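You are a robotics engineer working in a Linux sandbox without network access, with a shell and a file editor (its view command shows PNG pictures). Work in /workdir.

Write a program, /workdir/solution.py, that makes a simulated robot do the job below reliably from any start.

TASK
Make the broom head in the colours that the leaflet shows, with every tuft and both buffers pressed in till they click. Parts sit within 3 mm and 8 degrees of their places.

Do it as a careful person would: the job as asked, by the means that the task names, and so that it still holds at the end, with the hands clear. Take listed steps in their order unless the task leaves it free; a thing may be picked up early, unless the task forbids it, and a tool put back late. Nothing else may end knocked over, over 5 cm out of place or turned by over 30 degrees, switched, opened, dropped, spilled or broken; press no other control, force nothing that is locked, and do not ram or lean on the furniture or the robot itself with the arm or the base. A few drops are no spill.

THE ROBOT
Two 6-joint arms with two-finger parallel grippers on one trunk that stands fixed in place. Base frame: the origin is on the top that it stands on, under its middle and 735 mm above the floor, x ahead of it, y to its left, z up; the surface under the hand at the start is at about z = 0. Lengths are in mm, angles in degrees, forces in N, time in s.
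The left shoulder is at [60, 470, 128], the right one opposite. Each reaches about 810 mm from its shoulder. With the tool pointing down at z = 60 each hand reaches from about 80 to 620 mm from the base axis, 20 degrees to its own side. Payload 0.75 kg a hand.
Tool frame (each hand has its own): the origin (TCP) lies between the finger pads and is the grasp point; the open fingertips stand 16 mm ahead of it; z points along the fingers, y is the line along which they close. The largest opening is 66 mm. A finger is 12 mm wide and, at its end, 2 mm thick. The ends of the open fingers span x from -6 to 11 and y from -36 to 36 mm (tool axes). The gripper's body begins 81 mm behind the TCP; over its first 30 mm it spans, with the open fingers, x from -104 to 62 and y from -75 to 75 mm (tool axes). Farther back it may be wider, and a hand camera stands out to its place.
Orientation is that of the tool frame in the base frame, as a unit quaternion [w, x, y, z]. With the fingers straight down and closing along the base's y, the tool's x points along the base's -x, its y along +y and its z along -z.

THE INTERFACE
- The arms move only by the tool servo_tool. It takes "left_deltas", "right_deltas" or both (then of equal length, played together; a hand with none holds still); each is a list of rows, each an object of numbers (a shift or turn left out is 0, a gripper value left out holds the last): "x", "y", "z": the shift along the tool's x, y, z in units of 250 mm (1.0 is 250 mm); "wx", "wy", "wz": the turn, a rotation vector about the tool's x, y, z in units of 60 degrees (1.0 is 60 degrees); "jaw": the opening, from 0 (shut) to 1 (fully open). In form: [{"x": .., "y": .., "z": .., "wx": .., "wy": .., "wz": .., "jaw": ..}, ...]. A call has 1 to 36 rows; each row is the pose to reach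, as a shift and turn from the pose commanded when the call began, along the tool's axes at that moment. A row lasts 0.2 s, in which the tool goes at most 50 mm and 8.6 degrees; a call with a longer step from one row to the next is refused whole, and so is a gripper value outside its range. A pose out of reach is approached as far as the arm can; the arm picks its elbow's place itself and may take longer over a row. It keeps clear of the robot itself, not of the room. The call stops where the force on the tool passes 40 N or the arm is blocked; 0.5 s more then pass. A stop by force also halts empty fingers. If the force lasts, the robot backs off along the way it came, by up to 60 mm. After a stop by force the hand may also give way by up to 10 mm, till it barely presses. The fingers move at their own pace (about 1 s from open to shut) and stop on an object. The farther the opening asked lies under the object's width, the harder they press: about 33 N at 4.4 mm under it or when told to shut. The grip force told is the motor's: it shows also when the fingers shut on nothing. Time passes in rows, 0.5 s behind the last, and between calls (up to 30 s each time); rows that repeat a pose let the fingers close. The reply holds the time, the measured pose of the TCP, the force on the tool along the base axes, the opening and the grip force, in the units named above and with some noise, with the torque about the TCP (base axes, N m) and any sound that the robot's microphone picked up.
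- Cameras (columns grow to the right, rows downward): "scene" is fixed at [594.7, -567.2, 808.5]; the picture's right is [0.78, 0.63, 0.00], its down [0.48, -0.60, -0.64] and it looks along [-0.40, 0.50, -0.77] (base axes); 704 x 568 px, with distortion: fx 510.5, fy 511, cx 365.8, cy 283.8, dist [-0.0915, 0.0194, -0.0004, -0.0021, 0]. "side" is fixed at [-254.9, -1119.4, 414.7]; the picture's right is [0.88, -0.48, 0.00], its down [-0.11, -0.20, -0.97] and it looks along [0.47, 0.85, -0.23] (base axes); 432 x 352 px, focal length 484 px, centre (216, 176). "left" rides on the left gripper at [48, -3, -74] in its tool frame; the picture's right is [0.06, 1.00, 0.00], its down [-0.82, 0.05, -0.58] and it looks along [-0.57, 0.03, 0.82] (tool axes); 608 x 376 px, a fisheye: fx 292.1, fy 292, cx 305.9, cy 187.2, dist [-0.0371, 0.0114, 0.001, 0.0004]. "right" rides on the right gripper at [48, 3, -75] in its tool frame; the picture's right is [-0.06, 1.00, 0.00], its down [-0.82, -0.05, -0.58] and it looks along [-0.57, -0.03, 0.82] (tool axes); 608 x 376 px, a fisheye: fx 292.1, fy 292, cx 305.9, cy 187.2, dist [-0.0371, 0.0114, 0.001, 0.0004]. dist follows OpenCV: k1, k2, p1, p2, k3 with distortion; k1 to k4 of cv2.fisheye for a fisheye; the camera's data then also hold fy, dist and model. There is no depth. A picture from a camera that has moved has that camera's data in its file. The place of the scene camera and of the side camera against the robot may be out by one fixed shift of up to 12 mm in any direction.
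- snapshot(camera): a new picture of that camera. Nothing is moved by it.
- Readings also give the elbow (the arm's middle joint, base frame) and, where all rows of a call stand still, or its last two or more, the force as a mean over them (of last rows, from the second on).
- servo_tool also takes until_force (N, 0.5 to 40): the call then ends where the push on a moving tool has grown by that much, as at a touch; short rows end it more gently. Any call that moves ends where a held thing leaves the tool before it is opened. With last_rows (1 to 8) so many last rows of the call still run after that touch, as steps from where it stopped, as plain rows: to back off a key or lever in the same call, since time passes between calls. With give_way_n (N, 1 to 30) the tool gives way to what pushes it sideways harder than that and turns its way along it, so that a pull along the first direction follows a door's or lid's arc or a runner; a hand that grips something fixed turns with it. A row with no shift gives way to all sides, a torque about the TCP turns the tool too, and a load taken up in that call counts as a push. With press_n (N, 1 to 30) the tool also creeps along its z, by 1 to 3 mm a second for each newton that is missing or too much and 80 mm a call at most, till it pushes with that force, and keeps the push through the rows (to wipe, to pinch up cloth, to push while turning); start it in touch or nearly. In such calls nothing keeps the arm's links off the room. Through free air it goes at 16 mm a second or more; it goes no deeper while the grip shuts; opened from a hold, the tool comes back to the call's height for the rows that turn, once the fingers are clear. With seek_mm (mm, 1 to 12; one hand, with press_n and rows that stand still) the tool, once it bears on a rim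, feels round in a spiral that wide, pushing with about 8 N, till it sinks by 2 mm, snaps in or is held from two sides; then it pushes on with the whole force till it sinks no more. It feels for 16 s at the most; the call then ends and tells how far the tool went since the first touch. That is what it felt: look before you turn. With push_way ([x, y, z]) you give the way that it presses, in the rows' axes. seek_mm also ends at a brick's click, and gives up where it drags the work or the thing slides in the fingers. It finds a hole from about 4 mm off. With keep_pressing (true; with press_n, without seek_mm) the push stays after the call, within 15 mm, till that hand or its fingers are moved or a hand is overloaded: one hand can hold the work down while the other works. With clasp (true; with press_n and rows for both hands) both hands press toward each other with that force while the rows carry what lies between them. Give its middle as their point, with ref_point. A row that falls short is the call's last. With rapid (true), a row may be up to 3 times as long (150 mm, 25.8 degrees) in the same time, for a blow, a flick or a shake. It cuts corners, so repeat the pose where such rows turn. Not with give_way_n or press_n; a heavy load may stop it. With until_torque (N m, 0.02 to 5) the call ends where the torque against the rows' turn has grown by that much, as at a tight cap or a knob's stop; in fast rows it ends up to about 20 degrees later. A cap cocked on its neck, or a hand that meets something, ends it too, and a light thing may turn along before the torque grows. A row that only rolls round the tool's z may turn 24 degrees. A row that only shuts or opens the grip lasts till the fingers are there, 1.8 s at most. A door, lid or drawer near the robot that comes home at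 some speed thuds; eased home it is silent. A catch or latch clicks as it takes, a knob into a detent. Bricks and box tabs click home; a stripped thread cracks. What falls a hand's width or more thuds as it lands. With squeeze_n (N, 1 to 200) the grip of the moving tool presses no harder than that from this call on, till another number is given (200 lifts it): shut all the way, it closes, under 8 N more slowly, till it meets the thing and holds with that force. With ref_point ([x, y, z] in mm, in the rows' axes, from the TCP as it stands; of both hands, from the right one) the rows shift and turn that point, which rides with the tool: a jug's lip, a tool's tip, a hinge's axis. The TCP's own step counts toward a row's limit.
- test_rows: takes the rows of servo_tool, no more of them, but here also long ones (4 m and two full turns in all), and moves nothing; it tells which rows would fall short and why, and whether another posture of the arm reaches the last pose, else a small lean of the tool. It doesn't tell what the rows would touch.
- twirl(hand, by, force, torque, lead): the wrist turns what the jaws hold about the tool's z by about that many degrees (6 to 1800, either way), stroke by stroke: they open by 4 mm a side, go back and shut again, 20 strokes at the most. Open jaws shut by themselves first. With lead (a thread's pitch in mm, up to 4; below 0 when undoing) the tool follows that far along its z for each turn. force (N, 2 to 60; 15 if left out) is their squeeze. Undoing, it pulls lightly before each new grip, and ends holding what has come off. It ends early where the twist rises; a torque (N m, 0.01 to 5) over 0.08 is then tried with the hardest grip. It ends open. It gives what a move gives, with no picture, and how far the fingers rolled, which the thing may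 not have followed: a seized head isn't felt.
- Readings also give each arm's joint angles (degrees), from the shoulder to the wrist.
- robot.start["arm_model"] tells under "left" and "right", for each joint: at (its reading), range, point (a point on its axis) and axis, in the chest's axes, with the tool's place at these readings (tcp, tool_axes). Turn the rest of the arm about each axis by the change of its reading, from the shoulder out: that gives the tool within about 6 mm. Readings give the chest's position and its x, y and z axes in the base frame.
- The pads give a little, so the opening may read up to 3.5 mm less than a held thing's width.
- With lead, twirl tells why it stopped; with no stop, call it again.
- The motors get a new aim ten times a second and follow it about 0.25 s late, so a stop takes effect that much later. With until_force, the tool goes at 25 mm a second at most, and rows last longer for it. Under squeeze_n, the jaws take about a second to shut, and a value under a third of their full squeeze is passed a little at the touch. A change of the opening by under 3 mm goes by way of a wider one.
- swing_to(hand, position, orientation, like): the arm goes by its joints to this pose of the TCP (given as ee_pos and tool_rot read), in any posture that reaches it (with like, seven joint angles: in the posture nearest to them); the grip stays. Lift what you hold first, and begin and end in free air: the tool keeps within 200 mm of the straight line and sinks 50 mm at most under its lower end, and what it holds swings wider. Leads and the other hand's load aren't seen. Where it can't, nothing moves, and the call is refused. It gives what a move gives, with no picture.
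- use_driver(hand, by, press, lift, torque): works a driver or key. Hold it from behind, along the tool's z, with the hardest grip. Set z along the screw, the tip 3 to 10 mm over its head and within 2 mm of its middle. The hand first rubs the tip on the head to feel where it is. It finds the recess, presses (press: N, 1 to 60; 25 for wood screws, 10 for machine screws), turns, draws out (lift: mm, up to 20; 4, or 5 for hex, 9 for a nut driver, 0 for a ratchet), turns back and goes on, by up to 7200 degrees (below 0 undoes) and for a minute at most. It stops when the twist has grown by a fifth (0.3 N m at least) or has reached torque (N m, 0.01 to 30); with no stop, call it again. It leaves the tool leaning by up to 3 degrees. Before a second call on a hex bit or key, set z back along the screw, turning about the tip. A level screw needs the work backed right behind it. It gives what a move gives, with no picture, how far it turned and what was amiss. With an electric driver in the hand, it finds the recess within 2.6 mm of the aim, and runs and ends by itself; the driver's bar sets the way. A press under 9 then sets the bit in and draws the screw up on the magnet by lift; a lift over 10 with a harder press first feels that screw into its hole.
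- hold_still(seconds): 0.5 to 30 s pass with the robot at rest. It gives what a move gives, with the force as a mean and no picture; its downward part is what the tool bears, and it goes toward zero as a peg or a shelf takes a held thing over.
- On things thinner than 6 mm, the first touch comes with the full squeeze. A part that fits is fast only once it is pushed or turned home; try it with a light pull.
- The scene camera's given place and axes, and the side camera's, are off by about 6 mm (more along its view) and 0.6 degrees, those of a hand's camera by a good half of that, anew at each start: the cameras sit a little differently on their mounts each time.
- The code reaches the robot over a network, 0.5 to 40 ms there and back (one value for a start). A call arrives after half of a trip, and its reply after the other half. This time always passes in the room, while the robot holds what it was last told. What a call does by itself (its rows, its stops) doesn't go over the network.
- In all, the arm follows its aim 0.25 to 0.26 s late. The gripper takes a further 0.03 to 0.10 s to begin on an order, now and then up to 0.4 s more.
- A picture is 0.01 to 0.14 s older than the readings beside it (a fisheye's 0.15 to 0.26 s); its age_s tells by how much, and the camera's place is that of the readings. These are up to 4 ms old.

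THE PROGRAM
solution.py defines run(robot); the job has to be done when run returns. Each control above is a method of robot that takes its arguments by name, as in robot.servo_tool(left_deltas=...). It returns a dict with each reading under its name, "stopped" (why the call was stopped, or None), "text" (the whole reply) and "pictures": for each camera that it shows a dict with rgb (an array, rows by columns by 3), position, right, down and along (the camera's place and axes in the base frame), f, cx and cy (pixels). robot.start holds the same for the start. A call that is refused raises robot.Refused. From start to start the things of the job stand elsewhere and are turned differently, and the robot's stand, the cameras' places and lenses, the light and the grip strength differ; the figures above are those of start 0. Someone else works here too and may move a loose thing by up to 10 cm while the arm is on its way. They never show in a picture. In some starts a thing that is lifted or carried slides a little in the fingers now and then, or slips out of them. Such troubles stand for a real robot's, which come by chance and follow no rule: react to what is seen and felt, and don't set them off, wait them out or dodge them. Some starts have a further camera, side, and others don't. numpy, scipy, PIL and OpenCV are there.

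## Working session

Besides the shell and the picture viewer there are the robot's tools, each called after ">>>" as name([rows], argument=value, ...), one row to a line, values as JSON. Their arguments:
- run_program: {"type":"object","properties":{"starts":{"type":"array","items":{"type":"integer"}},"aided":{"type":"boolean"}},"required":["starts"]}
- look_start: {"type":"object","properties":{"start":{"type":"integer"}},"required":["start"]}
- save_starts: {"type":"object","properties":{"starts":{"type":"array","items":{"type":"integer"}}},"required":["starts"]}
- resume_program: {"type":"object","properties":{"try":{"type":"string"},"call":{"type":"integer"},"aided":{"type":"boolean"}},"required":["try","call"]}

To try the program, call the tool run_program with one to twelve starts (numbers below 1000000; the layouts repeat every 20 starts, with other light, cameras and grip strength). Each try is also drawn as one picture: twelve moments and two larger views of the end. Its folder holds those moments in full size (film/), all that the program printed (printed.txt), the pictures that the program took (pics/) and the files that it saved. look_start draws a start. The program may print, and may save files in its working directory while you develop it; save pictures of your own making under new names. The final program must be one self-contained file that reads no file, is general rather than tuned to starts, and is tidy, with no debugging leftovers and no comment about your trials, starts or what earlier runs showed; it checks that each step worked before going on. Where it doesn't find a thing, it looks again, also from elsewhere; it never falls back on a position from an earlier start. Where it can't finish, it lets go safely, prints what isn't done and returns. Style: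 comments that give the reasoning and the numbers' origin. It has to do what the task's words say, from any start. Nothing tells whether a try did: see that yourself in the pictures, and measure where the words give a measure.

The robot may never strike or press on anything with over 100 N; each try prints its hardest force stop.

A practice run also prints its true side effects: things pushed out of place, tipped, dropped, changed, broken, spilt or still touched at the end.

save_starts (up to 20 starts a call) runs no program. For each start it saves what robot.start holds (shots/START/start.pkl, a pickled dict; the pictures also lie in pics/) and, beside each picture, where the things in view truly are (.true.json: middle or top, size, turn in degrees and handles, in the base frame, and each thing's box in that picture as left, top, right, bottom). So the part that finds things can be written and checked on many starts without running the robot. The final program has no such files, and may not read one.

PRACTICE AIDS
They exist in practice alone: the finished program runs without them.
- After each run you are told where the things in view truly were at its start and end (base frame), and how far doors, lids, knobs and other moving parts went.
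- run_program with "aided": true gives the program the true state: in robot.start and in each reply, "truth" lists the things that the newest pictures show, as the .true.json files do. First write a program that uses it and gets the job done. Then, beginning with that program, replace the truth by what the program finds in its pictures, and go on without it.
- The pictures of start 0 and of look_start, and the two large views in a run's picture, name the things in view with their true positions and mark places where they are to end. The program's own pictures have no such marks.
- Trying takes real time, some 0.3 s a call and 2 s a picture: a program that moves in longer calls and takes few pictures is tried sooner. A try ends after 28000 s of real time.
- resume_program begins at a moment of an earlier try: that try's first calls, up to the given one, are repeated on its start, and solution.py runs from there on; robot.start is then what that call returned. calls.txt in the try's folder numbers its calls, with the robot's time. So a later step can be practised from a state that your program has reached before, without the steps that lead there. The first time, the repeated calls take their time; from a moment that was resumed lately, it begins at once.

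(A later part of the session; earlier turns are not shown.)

```bash
cd /workdir && ls -la . src runs 2>/dev/null | head -80
```

```text
.:
total 152
drwxr-xr-x  8 agent agent  4096 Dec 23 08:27 .
drwxr-xr-x 22 root  root   4096 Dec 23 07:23 ..
-rw-r--r--  1 agent agent  1589 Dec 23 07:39 cam.py
-rw-r--r--  1 agent agent  1109 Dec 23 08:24 dev.py
-rw-r--r--  1 agent agent  1381 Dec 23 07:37 e1.py
-rw-r--r--  1 agent agent  1528 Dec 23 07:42 e2.py
-rw-r--r--  1 agent agent  2670 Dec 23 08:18 e3.py
-rw-r--r--  1 agent agent  3384 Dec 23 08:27 e4.py
-rw-r--r--  1 agent agent   961 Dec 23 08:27 e_cal.py
-rw-r--r--  1 agent agent   483 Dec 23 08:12 f1.py
-rw-r--r--  1 agent agent  1105 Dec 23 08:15 f2.py
-rw-r--r--  1 agent agent   847 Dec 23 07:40 g1.py
-rw-r--r--  1 agent agent   822 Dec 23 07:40 g2.py
-rw-r--r--  1 agent agent  2551 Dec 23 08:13 g3.py
-rw-r--r--  1 agent agent  3544 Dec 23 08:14 g4.py
-rw-r--r--  1 agent agent  1093 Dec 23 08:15 g5.py
-rw-r--r--  1 agent agent   857 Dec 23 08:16 g6.py
-rw-r--r--  1 agent agent   732 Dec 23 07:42 kin.py
-rwxr-xr-x  1 agent agent    50 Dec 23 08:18 mk.sh
-rw-r--r--  1 agent agent   777 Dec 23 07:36 mont.py
drwxr-xr-x  2 agent agent  4096 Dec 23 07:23 pics
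drwxr-xr-x  8 agent agent  4096 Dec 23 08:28 runs
drwxr-xr-x 22 agent agent  4096 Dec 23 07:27 shots
-rw-r--r--  1 agent agent 30830 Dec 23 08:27 solution.py
drwxr-xr-x  2 agent agent  4096 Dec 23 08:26 src
drwxr-xr-x  3 agent agent  4096 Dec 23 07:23 start0
-rw-r--r--  1 agent agent   815 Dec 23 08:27 t1.py
-rw-r--r--  1 agent agent  1754 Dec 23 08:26 t2.py
drwxr-xr-x  2 agent agent  4096 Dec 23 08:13 v
-rw-r--r--  1 agent agent  2078 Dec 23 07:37 xlib.py

runs:
total 32
drwxr-xr-x 8 agent agent 4096 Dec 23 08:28 .
drwxr-xr-x 8 agent agent 4096 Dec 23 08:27 ..
drwxr-xr-x 4 agent agent 4096 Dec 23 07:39 002_start0
drwxr-xr-x 4 agent agent 4096 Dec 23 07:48 003_start0
drwxr-xr-x 4 agent agent 4096 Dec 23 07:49 003_start13
drwxr-xr-x 4 agent agent 4096 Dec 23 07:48 003_start4
drwxr-xr-x 4 agent agent 4096 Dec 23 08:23 004_start0
drwxr-xr-x 4 agent agent 4096 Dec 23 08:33 005_start0

src:
total 48
drwxr-xr-x 2 agent agent  4096 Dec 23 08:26 .
drwxr-xr-x 8 agent agent  4096 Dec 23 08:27 ..
-rw-r--r-- 1 agent agent  1322 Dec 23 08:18 a_head.py
-rw-r--r-- 1 agent agent  8656 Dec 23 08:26 b_arm.py
-rw-r--r-- 1 agent agent 10057 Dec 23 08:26 c_view.py
-rw-r--r-- 1 agent agent  5127 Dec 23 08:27 d_fit.py
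-rw-r--r-- 1 agent agent  1323 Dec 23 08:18 dbg.py
```

```bash
cd /workdir && cat src/a_head.py src/b_arm.py
```

```text
import math

import cv2
import numpy as np
from scipy import ndimage
from scipy.optimize import least_squares
from scipy.spatial.transform import Rotation

UP = np.array([0.0, 0.0, 1.0])
DOWN = np.diag([-1.0, 1.0, -1.0])       # the tool pointing down, closing along the base's y

# The work, in mm, as the hand cameras measure it.
MAT_Z, RACK_Z, STOCK_Z = 12.0, 23.5, 35.0
HOLE_R = 6.7
STOCK_HOLES = np.array([(42.0 * row, 40.0 * col) for row in (0.5, -0.5) for col in range(-3, 4)])
RACK_HOLES = np.array([(-30.0, 60.0 * k - 90) for k in range(4)] + [(30.0, 60.0 * k - 60) for k in range(3)])


class Trouble(Exception):
    """A step did not work."""


def unit(v):
    return np.asarray(v, float) / (np.linalg.norm(v) + 1e-12)


def turn(rotvec):
    """The matrix of a rotation vector in degrees."""
    return cv2.Rodrigues(np.radians(np.asarray(rotvec, float)))[0]


def rotvec(matrix):
    return Rotation.from_matrix(matrix).as_rotvec(degrees=True)


def rx(a):
    return turn([a, 0, 0])


def ry(a):
    return turn([0, a, 0])


def rz(a):
    return turn([0, 0, a])


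def heading(v):
    return math.degrees(math.atan2(v[1], v[0]))


def attitude(yaw, lean=0.0):
    """The tool pointing down with its camera looking toward yaw, the fingers leaning that way by lean."""
    return rz(yaw) @ ry(-lean) @ DOWN


class Arm:
    """One arm: its kinematics, what its readings are off by, and moves that allow for its friction.

    Joint angles here are the six of a plain elbow arm with a ball wrist. A pose is a true one,
    that is, corrected by self.error, unless it is called read or commanded.
    """

    WRIST_TO_TOOL = np.array([[0, 0, 1.0], [0, 1, 0], [-1, 0, 0]])
    # A joint comes to rest this many degrees short of its command, whichever way it last went.
    FRICTION = np.array([0.2, 0.5, 0.4, 0.12, 0.1, 0.25])

    def __init__(self, robot, name):
        self.robot, self.name = robot, name
        self.side = 1 if name == "left" else -1
        model = robot.start["arm_model"][name]
        points = np.array(model["point"])
        self.shoulder = robot.start["chest position"] + points[1] @ np.array(robot.start["chest axes"])
        self.links = np.linalg.norm(np.diff([points[1], points[3], points[5], model["tcp"]], axis=0), axis=1)
        # Six joint zeros, the camera's shift and turn on its mount, two joints' flex under gravity.
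        self.error = np.zeros(14)
        self.sag = np.array([0, -0.8, -0.6, 0, 0, 0.0])     # middle of the friction band; follows the readings
        self.read(robot.start)
        self.command = self.read_pose
        self.jaw = self.gap

    def read(self, reply):
        w, x, y, z = reply[self.name + "_tool_rot"]
        self.read_pose = np.array(reply[self.name + "_ee_pos"]), Rotation.from_quat([x, y, z, w]).as_matrix()
        self.q = self.ik(*self.read_pose)
        self.gap = reply[self.name + "_finger_gap"]
        self.force = np.array(reply[self.name + "_contact_force"])
        self.reply = reply

    def chain(self, q):
        """Elbow, wrist, TCP and the tool's axes at these joint angles."""
        upper = rz(q[0]) @ ry(q[1])
        fore = upper @ ry(q[2])
        hand = fore @ rx(q[3]) @ ry(q[4]) @ rx(q[5])
        elbow = self.shoulder + upper[:, 0] * self.links[0]
        wrist = elbow + fore[:, 0] * self.links[1]
        return elbow, wrist, wrist + hand[:, 0] * self.links[2], hand @ self.WRIST_TO_TOOL

    def fk(self, q):
        return self.chain(q)[2:]

    def ik(self, p, axes):
        """Elbow-up joint angles for a pose; beyond reach, those of the stretched arm."""
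        a, b, c = self.links
        w = p - axes[:, 2] * c - self.shoulder
        r, d = math.hypot(w[0], w[1]), np.linalg.norm(w)
        upper = math.atan2(w[2], r) + math.acos(min(1.0, (d * d + a * a - b * b) / (2 * d * a)))
        fore = math.atan2(w[2] - a * math.sin(upper), r - a * math.cos(upper))
        m = (rz(heading(w)) @ ry(-math.degrees(fore))).T @ axes @ self.WRIST_TO_TOOL.T
        s = 1.0 if m[2, 0] <= 0 else -1.0       # of the two wrists, the one with the forearm rolled less
        wrist = (math.atan2(s * m[1, 0], -s * m[2, 0]), s * math.acos(np.clip(m[0, 0], -1, 1)),
                 math.atan2(s * m[0, 1], s * m[0, 2]))
        return np.r_[heading(w), np.degrees([-upper, upper - fore, *wrist])]

    def offsets(self, q, error):
        """True joint angles less read ones: fixed zeros, and flex that grows with the lever of the load."""
        lever = math.cos(math.radians(q[1])), math.cos(math.radians(q[1] + q[2] + q[4]))
        return error[:6] + [0, error[12] * lever[0], 0, 0, error[13] * lever[1], 0]

    def true_pose(self, q, error):
        return self.fk(q + self.offsets(q, error))

    @property
    def pose(self):
        return self.true_pose(self.q, self.error)

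    def aim(self, p, axes):
        """The joint readings at which the tool truly has this pose."""
        q = self.ik(np.asarray(p, float), axes)
        return q - self.offsets(q, self.error)

    def reaches(self, p, axes, bend=20.0):
        """In reach with the elbow bent by that much, and some degrees inside the joints' ranges."""
        q = self.aim(p, axes)
        return bend < q[2] < 155 and q[1] > -140 and abs(q[0]) < 150 and -95 < q[4] < 121 and abs(q[5]) < 165

    def servo(self, poses, jaws, **options):
        """Play commanded poses as rows, in as many calls as they need."""
        reply = None
        while poses:
            p0, axes0 = self.command
            rows = []
            for (p, axes), jaw in zip(poses[:36], jaws):
                spin = rotvec(axes0.T @ axes)
                if rows and np.linalg.norm(spin) > 160:
                    break
                row = dict(zip(("x", "y", "z", "wx", "wy", "wz"), np.r_[axes0.T @ (p - p0) / 250, spin / 60].tolist()))
                if jaw is not None:
                    row["jaw"] = float(np.clip(jaw / 66, 0, 1))
                    self.jaw = jaw
                rows.append(row)
            reply = self.robot.servo_tool(**{self.name + "_deltas": rows}, **options)
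            self.read(reply)
            self.command = poses[len(rows) - 1]
            if reply["stopped"]:
                break
            poses, jaws = poses[len(rows):], jaws[len(rows):]
        return reply

    def move(self, *waypoints, jaw=None, step=35.0, rest=0, **options):
        """Go in straight lines through true poses (p, axes); jaw is the opening in mm."""
        path, q0, p0 = [], self.q, self.pose[0]
        for p, axes in waypoints:
            q1 = self.aim(p, axes)
            spin = abs(q1[1] + q1[2] + q1[4] - q0[1] - q0[2] - q0[4]) + abs(q1[3] - q0[3]) + abs(q1[0] - q1[5] - q0[0] + q0[5])
            n = max(1, math.ceil(max(np.linalg.norm(p - p0) / step, spin / 6.5)))
            for t in np.arange(1, n + 1) / n:
                # Blending the joints turns the hand the way that its wrist can go.
                path.append(self.aim(p0 + t * (p - p0), self.true_pose(q0 + t * (q1 - q0), self.error)[1]))
            q0, p0 = q1, np.asarray(p, float)
        before, lead = self.q, self.ik(*self.command) - self.q
        poses = []
        for q in path:
            # Each joint's command leads by its friction; a joint that has hardly to move keeps its lead.
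            share = np.minimum(1, np.abs(q - before) / 0.12)
            lead = lead + share * (self.sag + np.sign(q - before) * self.FRICTION - lead)
            poses.append(self.fk(q + lead))
            before, last = q, q - before
        poses = self.in_small_steps(poses) + poses[-1:] * rest
        start = self.q
        reply = self.servo(poses, [jaw] * len(poses), **options)
        if not reply["stopped"]:
            lag = self.ik(*self.command) - self.q
            moved = (np.abs(self.q - start) > 0.1) & (np.abs(last) > 0.1)
            seen = np.where(moved, lag - np.sign(last) * self.FRICTION,
                            np.clip(self.sag, lag - self.FRICTION, lag + self.FRICTION))
            self.sag = np.clip(seen, [-0.4, -2.2, -1.5, -0.5, -0.5, -0.5], [0.4, 0.3, 0.4, 0.5, 0.5, 0.5])
        return reply

    def in_small_steps(self, poses):
        """Split steps that are longer than a row may be (50 mm, 8.6 degrees)."""
        out, (p0, axes0) = [], self.command
        for p, axes in poses:
            spin = rotvec(axes0.T @ axes)
            n = max(1, math.ceil(max(np.linalg.norm(p - p0) / 48, np.linalg.norm(spin) / 8.3)))
            out += [(p0 + (p - p0) * k / n, axes0 @ turn(spin * k / n)) for k in range(1, n + 1)]
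            p0, axes0 = p, axes
        return out

    def settle(self, p, axes, point=(0, 0, 0), across=0.6, height=1.5, tries=5):
        """Correct in small moves till a point that rides with the tool is where this pose puts it."""
        for k in range(tries + 1):
            now_p, now_axes = self.pose
            miss = now_p + now_axes @ point - p - axes @ point
            if k == tries or (np.linalg.norm(miss[:2]) < across and abs(miss[2]) < height):
                return miss
            self.move((p, axes), rest=1)

    def grip(self, opening, rows=3, **options):
        return self.servo([self.command] * rows, [opening] * rows, **options)

    def swing(self, p, axes):
        """Go by the joints. As the pose is an absolute one, the command is known again afterwards."""
        q = self.aim(p, axes)
        p, axes = self.fk(q + self.sag)
        x, y, z, w = Rotation.from_matrix(axes).as_quat().tolist()
        like = np.array([-self.side * q[0], q[1] + 78.8, 0, q[2] + 11.2, -self.side * q[3], q[4], -self.side * q[5]])
        self.read(self.robot.swing_to(hand=self.name, position=p.tolist(), orientation=[w, x, y, z], like=like.tolist()))
        self.command = p, axes

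    def look(self):
        """A picture is up to 0.26 s old, so the arm first stands still."""
        self.read(self.robot.hold_still(seconds=0.5))
        return View(self, self.robot.snapshot(camera=self.name)["pictures"][self.name])
```

```bash
cd /workdir && cat src/c_view.py src/d_fit.py
```

```text
class View:
    """A picture of a hand's fisheye camera, with the camera's true pose."""

    def __init__(self, arm, picture):
        self.arm, self.q, self.gap = arm, arm.q, arm.gap
        self.rgb = picture["rgb"].astype(np.float32)
        self.focal = np.array([picture["f"], picture["fy"]])
        self.middle = np.array([picture["cx"], picture["cy"]])
        self.dist = np.r_[picture["dist"][::-1], 1.0]
        p, axes = arm.read_pose
        given = np.array([picture["right"], picture["down"], picture["along"]]).T
        self.mount = axes.T @ (picture["position"] - p), axes.T @ Rotation.from_matrix(given).as_matrix()
        self.holes = np.zeros((0, 2))       # pixels of the middles of holes
        self.named = []                     # (plate, which of its holes, their pixels)
        self.slopes = {}
        self.place(arm.error)

    def place(self, error):
        self.tool = p, axes = self.arm.true_pose(self.q, error)
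        self.eye = p + axes @ (self.mount[0] + error[6:9])
        self.axes = axes @ turn(error[9:12]) @ self.mount[1]

    def project(self, points):
        x = (np.asarray(points, float) - self.eye) @ self.axes
        r = np.hypot(x[..., 0], x[..., 1]) + 1e-9
        angle = np.minimum(np.arctan2(r, x[..., 2]), 1.6)
        return self.middle + self.focal * x[..., :2] * (angle * np.polyval(self.dist, angle ** 2) / r)[..., None]

    def rays(self, pixels):
        x = (np.asarray(pixels, float) - self.middle) / self.focal
        bent = np.linalg.norm(x, axis=-1, keepdims=True) + 1e-9
        angle = bent
        for _ in range(6):
            angle = bent / np.polyval(self.dist, angle ** 2)
        return np.concatenate([x * np.sin(angle) / bent, np.cos(angle)], axis=-1) @ self.axes.T

    def on_plane(self, pixels, z):
        rays = self.rays(pixels)
        return self.eye + rays * (z - self.eye[2]) / rays[..., 2:]

    def gradients(self, blur):
        """Change per pixel, along rows and columns, of log brightness and (weighted up) of two hues."""
        if blur not in self.slopes:
            r, g, b = np.log(cv2.GaussianBlur(self.rgb, (0, 0), blur) + 15).transpose(2, 0, 1)
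            dv, du = np.gradient(np.dstack([(r + g + b) / 3, 1.5 * (b - r), 1.5 * (g - r)]), axis=(0, 1))
            self.slopes[blur] = du.astype(np.float32), dv.astype(np.float32)
        return self.slopes[blur]

    def sample(self, image, points):
        return self.at(image, self.project(points))

    @staticmethod
    def at(image, pixels):
        """The image at pixels of any shape; 0 outside it."""
        flat = pixels.reshape(-1, 2).astype(np.float32)
        padded = np.concatenate([flat, np.zeros((-len(flat) % 512, 2), np.float32)]).reshape(-1, 512, 2)
        out = cv2.remap(image, padded, None, cv2.INTER_LINEAR).reshape((-1,) + image.shape[2:])
        return out[:len(flat)].reshape(pixels.shape[:-1] + image.shape[2:])


def level_grid(xs, ys, z):
    x, y = np.meshgrid(xs, ys, indexing="ij")
    return np.stack([x, y, np.full(x.shape, float(z))], axis=-1)


def ring(n):
    angles = np.arange(n) * 2 * np.pi / n
    return np.c_[np.cos(angles), np.sin(angles), np.zeros(n)]


def fit_rim(view, image, centre, radius, span=3.0):
    """Fit a level circle that is dark inside. Gives its centre, its radius and the share of its rim seen."""
    spokes, radii = ring(32), np.arange(radius - span, radius + span + 0.01, 0.2)
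    basis, centre = np.c_[spokes[:, :2], np.ones(32)], np.array(centre, float)
    for _ in range(3):
        profiles = view.sample(image, centre + spokes[:, None] * radii[:, None])
        found = radii[ndimage.gaussian_filter1d(profiles, 1.5, axis=1, order=1).argmax(axis=1)]
        weight = np.ones(32)
        for _ in range(5):
            fit = np.linalg.lstsq(basis * weight[:, None], found * weight, rcond=None)[0]
            weight = 1 / np.hypot(1, (found - basis @ fit) / 0.4)
        centre[:2] += fit[:2]
    return centre, fit[2], np.mean(np.abs(found - basis @ fit) < 0.6)


def find_holes(view, z=30.0):
    """Pixels of the middles of all holes in full view: dark discs of a hole's size in a lighter surface."""
    red = cv2.GaussianBlur(view.rgb[..., 0], (0, 0), 0.6)       # both woods are lightest in red
    grid = level_grid(np.arange(120.0, 500), np.arange(-500.0, 500), z)
    flat = np.log(view.sample(red, grid) + 8)
    r = np.hypot(*np.mgrid[-12:13, -12:13])
    inside = cv2.filter2D(flat, -1, ((r < 5) / np.sum(r < 5)).astype(np.float32))
    around = cv2.erode(cv2.GaussianBlur(flat, (0, 0), 1), ((r > 9.5) & (r < 11)).astype(np.uint8))
    score = around - inside
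    pixels = []
    for i, j in np.argwhere((score == ndimage.maximum_filter(score, 15)) & (score > 0.2)):
        centre, radius, seen = fit_rim(view, red, grid[i, j], HOLE_R)
        if seen > 0.8 and abs(radius - HOLE_R) < 1.4:
            pixels.append(view.project(centre))
    return np.array(pixels).reshape(-1, 2)


class Plate:
    """The stock or a rack: a level pattern of holes at (x, y, z, yaw)."""

    def __init__(self, pattern, place):
        self.pattern, self.place, self.nominal_z = pattern, np.array(place, float), place[2]

    def at(self, local):
        """Base frame of points given in the plate's own frame."""
        return self.place[:3] + np.asarray(local, float) @ rz(self.place[3]).T

    @property
    def holes(self):
        return self.at(np.c_[self.pattern, np.zeros(len(self.pattern))])


def match_pattern(points, pattern, yaws, near=None, within=0.0):
    """The (x, y, yaw) that lays most of the pattern on the points, and the pairs (point, hole) that it makes."""
    best = 0.0, None, None
    for yaw in yaws:
        turned = pattern @ rz(yaw)[:2, :2].T
        shifts = (points[:, None] - turned).reshape(-1, 2)
        if near is not None:
            shifts = shifts[np.linalg.norm(shifts - near, axis=1) < within]
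        if len(shifts):
            apart = np.linalg.norm(points[None, :, None] - turned - shifts[:, None, None], axis=3)
            scores = np.exp(-(apart.min(axis=1) / 7) ** 2).sum(axis=1)
            k = scores.argmax()
            if scores[k] > best[0]:
                best = scores[k], (*shifts[k], yaw), apart[k]
    if best[1] is None:
        return None, np.zeros((0, 2), int)
    return best[1], np.argwhere((best[2] < 11) & (best[2] == best[2].min(axis=0)))


class Calibration:
    """Fits the arms' errors and the plates' places to all the holes that the hand cameras have seen.

    The readings are some degrees off, but nearly all of that is a fixed zero in each joint and the
    camera's seat on its mount, and pictures of the known hole patterns from several sides fix those.
    """

    # What each term of Arm.error is expected to be, after the robot's description.
    SPREAD = np.array([2.0] * 6 + [3.0] * 3 + [0.35] * 3 + [0.3, 0.3])

    def __init__(self, arms):
        self.arms, self.views, self.stock, self.racks = arms, [], None, []

    @property
    def plates(self):
        return [self.stock] + self.racks

    def add(self, view, refit=True):
        """Name the holes in a view and use them. Gives the number of the stock's holes among them."""
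        view.holes = left = find_holes(view)
        known = any(v.arm is view.arm for v in self.views)
        if self.stock is None:
            place, pairs = match_pattern(view.on_plane(left, STOCK_Z)[:, :2], STOCK_HOLES, range(-30, 31, 2))
            if len(set(pairs[:, 1] % 7)) < 7 or len(pairs) < 11:    # short of that, it might be a column off
                return 0
            self.stock = Plate(STOCK_HOLES, (*place[:2], STOCK_Z, place[2]))
        for plate in self.plates:
            points = view.on_plane(left, plate.place[2])[:, :2]
            yaws = plate.place[3] + (np.arange(-4, 5, 2) if known else np.arange(-10, 11, 2))
            _, pairs = match_pattern(points, plate.pattern, yaws, plate.place[:2], 18 if known else 60)
            if not known and plate is self.stock and (len(set(pairs[:, 1] % 7)) < 7 or len(pairs) < 11):
                return 0
            if len(pairs) >= 2 and (known or plate is self.stock):
                view.named.append((plate, pairs[:, 1], left[pairs[:, 0]]))
                left = np.delete(left, pairs[:, 0], axis=0)
        if known and len(self.racks) < 2:
            points = view.on_plane(left, RACK_Z)[:, :2]
            place, pairs = match_pattern(points, RACK_HOLES, self.stock.place[3] + np.arange(-4, 5, 2))
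            if len(pairs) >= 6 and all(np.linalg.norm(r.place[:2] - place[:2]) > 150 for r in self.plates):
                self.racks.append(Plate(RACK_HOLES, (*place[:2], RACK_Z, place[2])))
                view.named.append((self.racks[-1], pairs[:, 1], left[pairs[:, 0]]))
        if view.named:
            self.views.append(view)
            if refit:
                self.fit()
        return sum(len(which) for plate, which, _ in view.named if plate is self.stock)

    def fit(self):
        def misfit(values):
            for arm, error in zip(self.arms, values[:28].reshape(2, 14)):
                arm.error = error
            for plate, place in zip(self.plates, values[28:].reshape(-1, 4)):
                plate.place = place
            holes = {plate: plate.holes for plate in self.plates}
            out = []
            for view in self.views:
                view.place(view.arm.error)
                seen = view.project(np.concatenate([holes[plate][which] for plate, which, _ in view.named]))
                miss = (seen - np.concatenate([pixels for _, _, pixels in view.named])).ravel() / 0.4
                out.append(miss / (1 + miss ** 2) ** 0.3)       # a wrongly named hole counts for little
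            out += [arm.error / self.SPREAD for arm in self.arms]
            out.append([plate.place[2] - plate.nominal_z for plate in self.plates])
            return np.concatenate(out)

        start = np.concatenate([arm.error for arm in self.arms] + [plate.place for plate in self.plates])
        misfit(least_squares(misfit, start, x_scale="jac", max_nfev=15, ftol=1e-4).x)


# A tuft from the tip of its peg up: heights and radii of peg, metal ferrule and the cone of bristles.
PEG_R, FERRULE_R, FERRULE_FROM, FERRULE_TO = 5.8, 7.7, 12.0, 20.3
CONE_FOOT_R, CONE_TOP_R, CONE_TO, TUFT_LENGTH = 7.9, 12.2, 76.0, 80.0
TAPER = (CONE_TOP_R - CONE_FOOT_R) / (CONE_TO - FERRULE_TO)
STRETCH = np.linspace(-1, 1, 7)         # an outline is made of stretches of seven points


def cone_radius(h):
    return CONE_FOOT_R + TAPER * (h - FERRULE_TO)


def tuft_outline(eye, tip, axis):
    """Stretches of the edges that an eye sees on a tuft, how much each counts, and on which side metal lies."""
    toward = eye - tip
    up = toward @ axis
    front = toward - up * axis
    away = np.linalg.norm(front) + 1e-9
    front = front / away
    side = np.cross(axis, front)
    # The cone's two outlines lie where the line of sight grazes it.
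    graze = math.acos(np.clip((cone_radius(0) + TAPER * up) / away, -1, 1))
    flanks = np.array([27.0, 39, 51, 63])[:, None] + 6 * STRETCH
    pegs = np.array([5.0])[:, None] + 3.5 * STRETCH
    heights, radii, angles = [], [], []
    for sign in (-1, 1):
        heights += [flanks, pegs]
        radii += [cone_radius(flanks), PEG_R + 0 * pegs]
        angles += [sign * graze + 0 * flanks, sign * 1.45 + 0 * pegs]
    near = np.array([-0.8, 0.0, 0.8])[:, None] + 0.4 * STRETCH
    for h, r, arcs in ((0.0, PEG_R, near), (FERRULE_FROM, FERRULE_R, near), (FERRULE_TO, CONE_FOOT_R, near),
                       (CONE_TO, CONE_TOP_R, near), (CONE_TO + 1, CONE_TOP_R, near * 1.3 + np.pi)):
        heights.append(h + 0 * arcs)
        radii.append(r + 0 * arcs)
        angles.append(arcs)
    h, r, a = (np.concatenate(x)[..., None] for x in (heights, radii, angles))
    # Seen from near its axis, the tuft's head hides its flanks and its peg.
    slant = away / (abs(up) + 1e-9)
    flank, peg = np.clip((slant - 0.17) / 0.1, 0, 1), np.clip((slant - 0.25) / 0.2, 0, 1)
    weights = np.array(([flank] * 4 + [peg / 2]) * 2 + [peg] * 3 + [2 * flank] * 6 + [0.7] * 6)
    metal = np.array([0] * 13 + [1] * 3 + [-1] * 3 + [0] * 6)
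    return tip + h * axis + r * (np.cos(a) * front + np.sin(a) * side), weights, metal


def edge_strength(view, outline, blur, metal=0):
    """For each stretch, 0 to 1: how strongly the colour changes across it, in one sense all along.

    Where metal is not 0, only a change toward lighter and bluer on that side counts.
    """
    pixels = view.project(outline)
    along = np.gradient(pixels, axis=-2)
    along /= np.linalg.norm(along, axis=-1, keepdims=True) + 1e-9
    du, dv = view.gradients(blur)
    across = (view.at(du, pixels) * along[..., 1:] - view.at(dv, pixels) * along[..., :1]).mean(axis=-2) * blur
    step = np.where(metal, metal * (across @ [0.5, 0.8, 0.3]), np.linalg.norm(across, axis=-1))
    return step / (np.abs(step) + 0.12)


def tuft_match(view, tip, axis, blur):
    outline, weights, metal = tuft_outline(view.eye, tip, axis)
    return edge_strength(view, outline, blur, metal) @ weights


def climb(score, start, steps, rounds):
    """Pattern search: the arguments near start with the highest score, and that score."""
    best, steps = np.array(start, float), np.array(steps, float)
    top = score(best)
    for _ in range(rounds):
        for _ in range(12):
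            before = top
            for move in np.concatenate([np.diag(steps), -np.diag(steps)]):
                value = score(best + move)
                if value > top:
                    best, top = best + move, value
            if top == before:
                break
        steps /= 2
    return best, top


def fit_held_tuft(view, tip, axis):
    """Where a tuft that is expected at (tip, axis) in the tool's frame truly sits in the fingers."""
    p, axes = view.tool
    basis = np.array([np.cross(axis, [0, 1, 0]), [0, 1, 0], axis])

    def pose(v):
        head = tip + CONE_TO * axis + np.array([v[0], v[1], v[4]]) @ basis
        new_axis = unit(head - tip - 16 * axis - np.array([v[2], v[3], v[4]]) @ basis)
        return head - CONE_TO * new_axis, new_axis

    def score(v, blur):
        new_tip, new_axis = pose(v)
        return tuft_match(view, p + axes @ new_tip, axes @ new_axis, blur) - 0.05 * v[1] ** 2 - 0.1 * v[4] ** 2

    v = max((np.array([0, 0, x, y, 0]) for x in np.arange(-9, 9.1, 1) for y in np.arange(-6, 6.1, 1.5)),
            key=lambda v: score(v, 1.5))
    v = max((v + [x, 0, 0, 0, 0] for x in np.arange(-7, 7.1, 0.7)), key=lambda v: score(v, 1.5))
    v, _ = climb(lambda v: score(v, 1.5), v, [0.7] * 5, 2)
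    v, match = climb(lambda v: score(v, 0.8), v, [0.3] * 5, 3)
    return *pose(v), match


def fit_standing_tuft(views, foot, reach=6.0):
    """The foot of an upright tuft near the given one, and how well it matches."""
    def score(v, blur):
        return sum(tuft_match(view, foot + [v[0], v[1], 0], UP, blur) for view in views) / len(views)

    steps = np.arange(-reach, reach + 0.1, 1.5)
    v = max(((x, y) for x in steps for y in steps), key=lambda v: score(v, 1.5))
    v, match = climb(lambda v: score(v, 0.8), v, [0.6, 0.6], 3)
    return foot + [v[0], v[1], 0], match
```

```bash
cd /workdir && cat e_cal.py e4.py src/dbg.py dev.py mont.py mk.sh
```

```text
def calibrate(robot):
    arms=[Arm(robot,'left'),Arm(robot,'right')]; cal=Calibration(arms)
    for a in arms: a.swing(np.array([300,a.side*450,280.]),attitude(0))
    for a in arms:
        a.move((np.array([215,a.side*20,215.]),attitude(0))); n=cal.add(a.look()); say(a.name,n,cal.stock.place,a.error)
        c=cal.stock.place[:3]
        for dx,dy,z,yaw,lean in((0,30,150,-50,0),(-20,60,150,-30,20),(10,60,170,50,-10),(70,200,200,0,0),(100,260,170,-20,10)):
            a.move((np.array([c[0]+dx,c[1]+a.side*dy,z]),attitude(a.side*yaw,lean))); t=time.time(); n=cal.add(a.look()); say(a.name,n,len(cal.racks),cal.stock.place,a.error,time.time()-t)
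        a.move((np.array([300,a.side*450,280.]),attitude(0)))
    keep('cal',err=[a.error for a in arms],plates=[p.place for p in cal.plates])
    return arms,cal
def near(name,xy):
    T=[t for t in SPY.truth if name in t['name']]; return min(T,key=lambda t:np.linalg.norm(np.array(t['centre'][:2])-xy[:2]))
STIFF=np.array([400.,230,340,60,100,30])
def give(a,point,force):
    q=a.q; p,axes=a.fk(q); x=p+axes@point
    J=np.array([(lambda f:f[0]+f[1]@point-x)(a.fk(q+d*.01))/.01 for d in np.eye(6)]).T   # mm/deg
    return np.degrees(J.T@force*57.3/1000/STIFF),J
def run(robot):
    T0=robot.truth
    arms,cal=calibrate(robot); a=arms[1]; R=attitude(45,12)
    T=sorted([t for t in T0 if 'tuft' in t['name'] and t['tilt']<3 and t['centre'][0]<440 and a.reaches(np.r_[t['centre'][:2],150],R,25)],key=lambda t:t['centre'][0])
    for n,t in enumerate(T[:5]):
        foot=np.r_[t['centre'][:2],12.]; off=R@[2.5,0,0]
        a.move((foot+[0,0,140]-off,R),(foot+[0,0,112]-off,R),jaw=44); v=a.look(); foot,m=fit_standing_tuft([v],foot); say('standing',foot,t['centre'],m)
        G=foot+[0,0,70]-off
        a.move((G,R),step=15); say('settle',a.settle(G,R)); p,A=a.pose; tip,axis=A.T@(foot-p),A.T@UP
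        a.grip(0,rows=6); say('gap',a.gap,tip,axis)
        a.move((G+[0,0,110],R))
        if n==0:
            a.move((np.array([330,-60,230.]),attitude(45,12))); v=a.look(); tip1,axis1,m=fit_held_tuft(v,tip,axis); c=a.pose[0]+a.pose[1]@(tip1+35*axis1); b=arms[0]; Rb=attitude(-63,55)
            for d,dz in((150,0),(115,0)):
                pb=c-Rb@(np.array([48,0,-74])+d*np.array([-.57,0,.82])); b.move((pb+[0,40,60],Rb),(pb,Rb)); b.look(); keep('side',tip=a.pose[0]+a.pose[1]@tip1,axis=a.pose[1]@axis1)
            b.move((pb+[0,60,60],Rb),(np.array([300,450,280.]),attitude(0)))
        hole=cal.stock.holes[[3,2,1,10,9][n]]
        a.move((hole+[0,0,80]-R@tip,R),(hole+[0,0,36]-R@tip,R)); v=a.look(); tip,axis,m=fit_held_tuft(v,tip,axis); keep('held',tip=tip,axis=axis)
        c,rad,seen=fit_rim(v,cv2.GaussianBlur(v.rgb[...,0],(0,0),.6),hole,HOLE_R); say('held',tip,axis,m,'hole',c-hole,rad,seen,near('tuft',hole)['tilt'])
        if seen>.7: hole=c
        R2=turn(np.degrees(np.cross(R@axis,UP)))@R
        ok=False
        for k,d in enumerate([(0,0),(0,0),(.8,0),(-.8,0),(0,.8),(0,-.8)]):
            P=hole+[d[0],d[1],2.5]-R2@tip
            a.move((P+[0,0,3],R2)) if k==0 else 0
            _,J=give(a,tip,UP); P[:2]-=J[:2,1]/J[2,1]*-2.5
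            a.move((P,R2),rest=1); say('settle',a.settle(P,R2,tip,across=.25,height=1,tries=8))
            tipnow=lambda: a.pose[0]+a.pose[1]@tip-hole
            if k<2: v=a.look(); t2,a2,m=fit_held_tuft(v,tip,axis); say('again',t2,a2,m,near('tuft',hole)['tilt'])
            qc=a.ik(*a.command); qc[1]=a.q[1]+a.sag[1]+a.FRICTION[1]
            for s in range(1,7):
                qc[1]+=-2/J[2,1]; a.servo([a.fk(qc)]*2,[None]*2); say('  down',tipnow(),a.force)
            a.look()
            if tipnow()[2]<-3.5: ok=True; break
            a.move((P+[0,0,2],R2))
        if ok:
            goal=hole+[0,0,-12]-R2@tip; a.move((goal,R2),step=4,rest=1); say('in',tipnow(),a.force); base=a.ik(*a.command)
            for F in range(4,37,4):
                dq,J=give(a,tip,-UP*F); r=a.servo([a.fk(base+dq)]*2,[None]*2); say('  press',F,tipnow(),a.force,a.gap)
                if r['stopped'] or 'click' in r['text']: say(r['text'][-200:]); break
            a.look(); a.servo(a.in_small_steps([a.fk(a.q+a.sag)]),[None]*9); say('unload',tipnow(),a.force)
        else: a.move((hole+[0,0,80]-R@tip,R),(G+[0,0,110],R),(G,R))
        a.grip(34,rows=4); say('open',tipnow()); a.move((a.pose[0]+[0,0,80],R)); a.look(); say(near('tuft',hole))
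import pickle, time
class Spy:
    """dev only: records calls"""
    def __init__(s,robot): s._r=robot; s.start=robot.start; s.Refused=robot.Refused; s.log=[('start',{},s.cp(robot.start))]; s.truth=robot.start.get('truth'); s.t=0
    def cp(s,r):
        d={k:v for k,v in r.items() if k!='pictures'}; d['pictures']={c:dict(p) for c,p in r.get('pictures',{}).items()}; return d
    def __getattr__(s,n):
        f=getattr(s._r,n)
        def g(**k):
            r=f(**k); s.log.append((n,k,s.cp(r))); s.truth=r.get('truth',s.truth); s.t=r.get('time_s',s.t)
            extra={a:b for a,b in r.items() if not a.startswith(('left','right','chest')) and a not in('text','pictures','truth','time_s','taken') and b}
            if extra: say('   reply',n,extra)
            return r
        return g
SPY=None; _F=None
def say(*a):
    global _F
    if _F is None: _F=open('say.txt','w')
    print('%d %.0fs'%(len(SPY.log)-1,SPY.t),*[np.round(x,2).tolist() if isinstance(x,np.ndarray) else round(x,2) if isinstance(x,float) else x for x in a],file=_F,flush=True)
def keep(tag,**k): SPY.log.append(('keep',k,{'tag':tag,'pictures':{}})) if 0 else KEEP.append((len(SPY.log)-1,tag,k))
KEEP=[]
_run=run
def run(robot):
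    global SPY
    SPY=Spy(robot)
    try: _run(SPY)
    finally: pickle.dump((SPY.log,KEEP),open('log.pkl','wb'))
import glob,pickle,cv2,numpy as np,json
np.set_printoptions(suppress=True,linewidth=170,precision=2)
for f in sorted(glob.glob('/workdir/src/[a-z]_*.py')): exec(compile(open(f).read(),f,'exec'))
from mont import mont
def load(d):
    o=pickle.load(open(f'/workdir/runs/{d}/log.pkl','rb'))
    if isinstance(o,list): return [('snapshot' if r['tag']=='snap' else r['tag'],{},r) for r in o],[]
    return o
def views(L,err=None):
    class R: start=L[0][2]
    arms={h:Arm(R,h) for h in('left','right')}; V={}
    if err is not None: arms['left'].error,arms['right'].error=err
    for i,(n,k,r) in enumerate(L):
        if 'left_ee_pos' in r:
            for a in arms.values(): a.read(r)
        for h in arms:
            if h in r.get('pictures',{}) and i>0: V[i]=View(arms[h],r['pictures'][h])
    return arms,V
def bgr(a): return np.clip(a,0,255).astype(np.uint8)[...,::-1].copy()
def truth(s):
    T={}
    for c in ('scene','left','right','side'):
        for t in json.load(open(f'/workdir/shots/{s%20}/pics/000_{c}.true.json'))['things']: T[(t['name'],tuple(t['centre']))]=t
    return list(T.values())
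import sys, cv2, numpy as np
def mont(files, cols, out, scale=1.0, labels=None):
    ims=[cv2.imread(f) if isinstance(f,str) else f for f in files]
    ims=[cv2.resize(i,None,fx=scale,fy=scale,interpolation=cv2.INTER_CUBIC if scale>1 else cv2.INTER_AREA) for i in ims]
    h=max(i.shape[0] for i in ims); w=max(i.shape[1] for i in ims)
    rows=(len(ims)+cols-1)//cols
    M=np.zeros((rows*h,cols*w,3),np.uint8)
    for k,i in enumerate(ims):
        i=i.copy()
        if labels: cv2.putText(i,str(labels[k]),(4,16),0,0.55,(0,255,255),2)
        M[k//cols*h:k//cols*h+i.shape[0],k%cols*w:k%cols*w+i.shape[1]]=i
    cv2.imwrite(out,M)
if __name__=='__main__':
    mont(sys.argv[4:],int(sys.argv[2]),sys.argv[1],float(sys.argv[3]),[f.split('/')[-1][:-4] for f in sys.argv[4:]])
#!/bin/bash
cat src/[a-z]_*.py "$@" > solution.py
```

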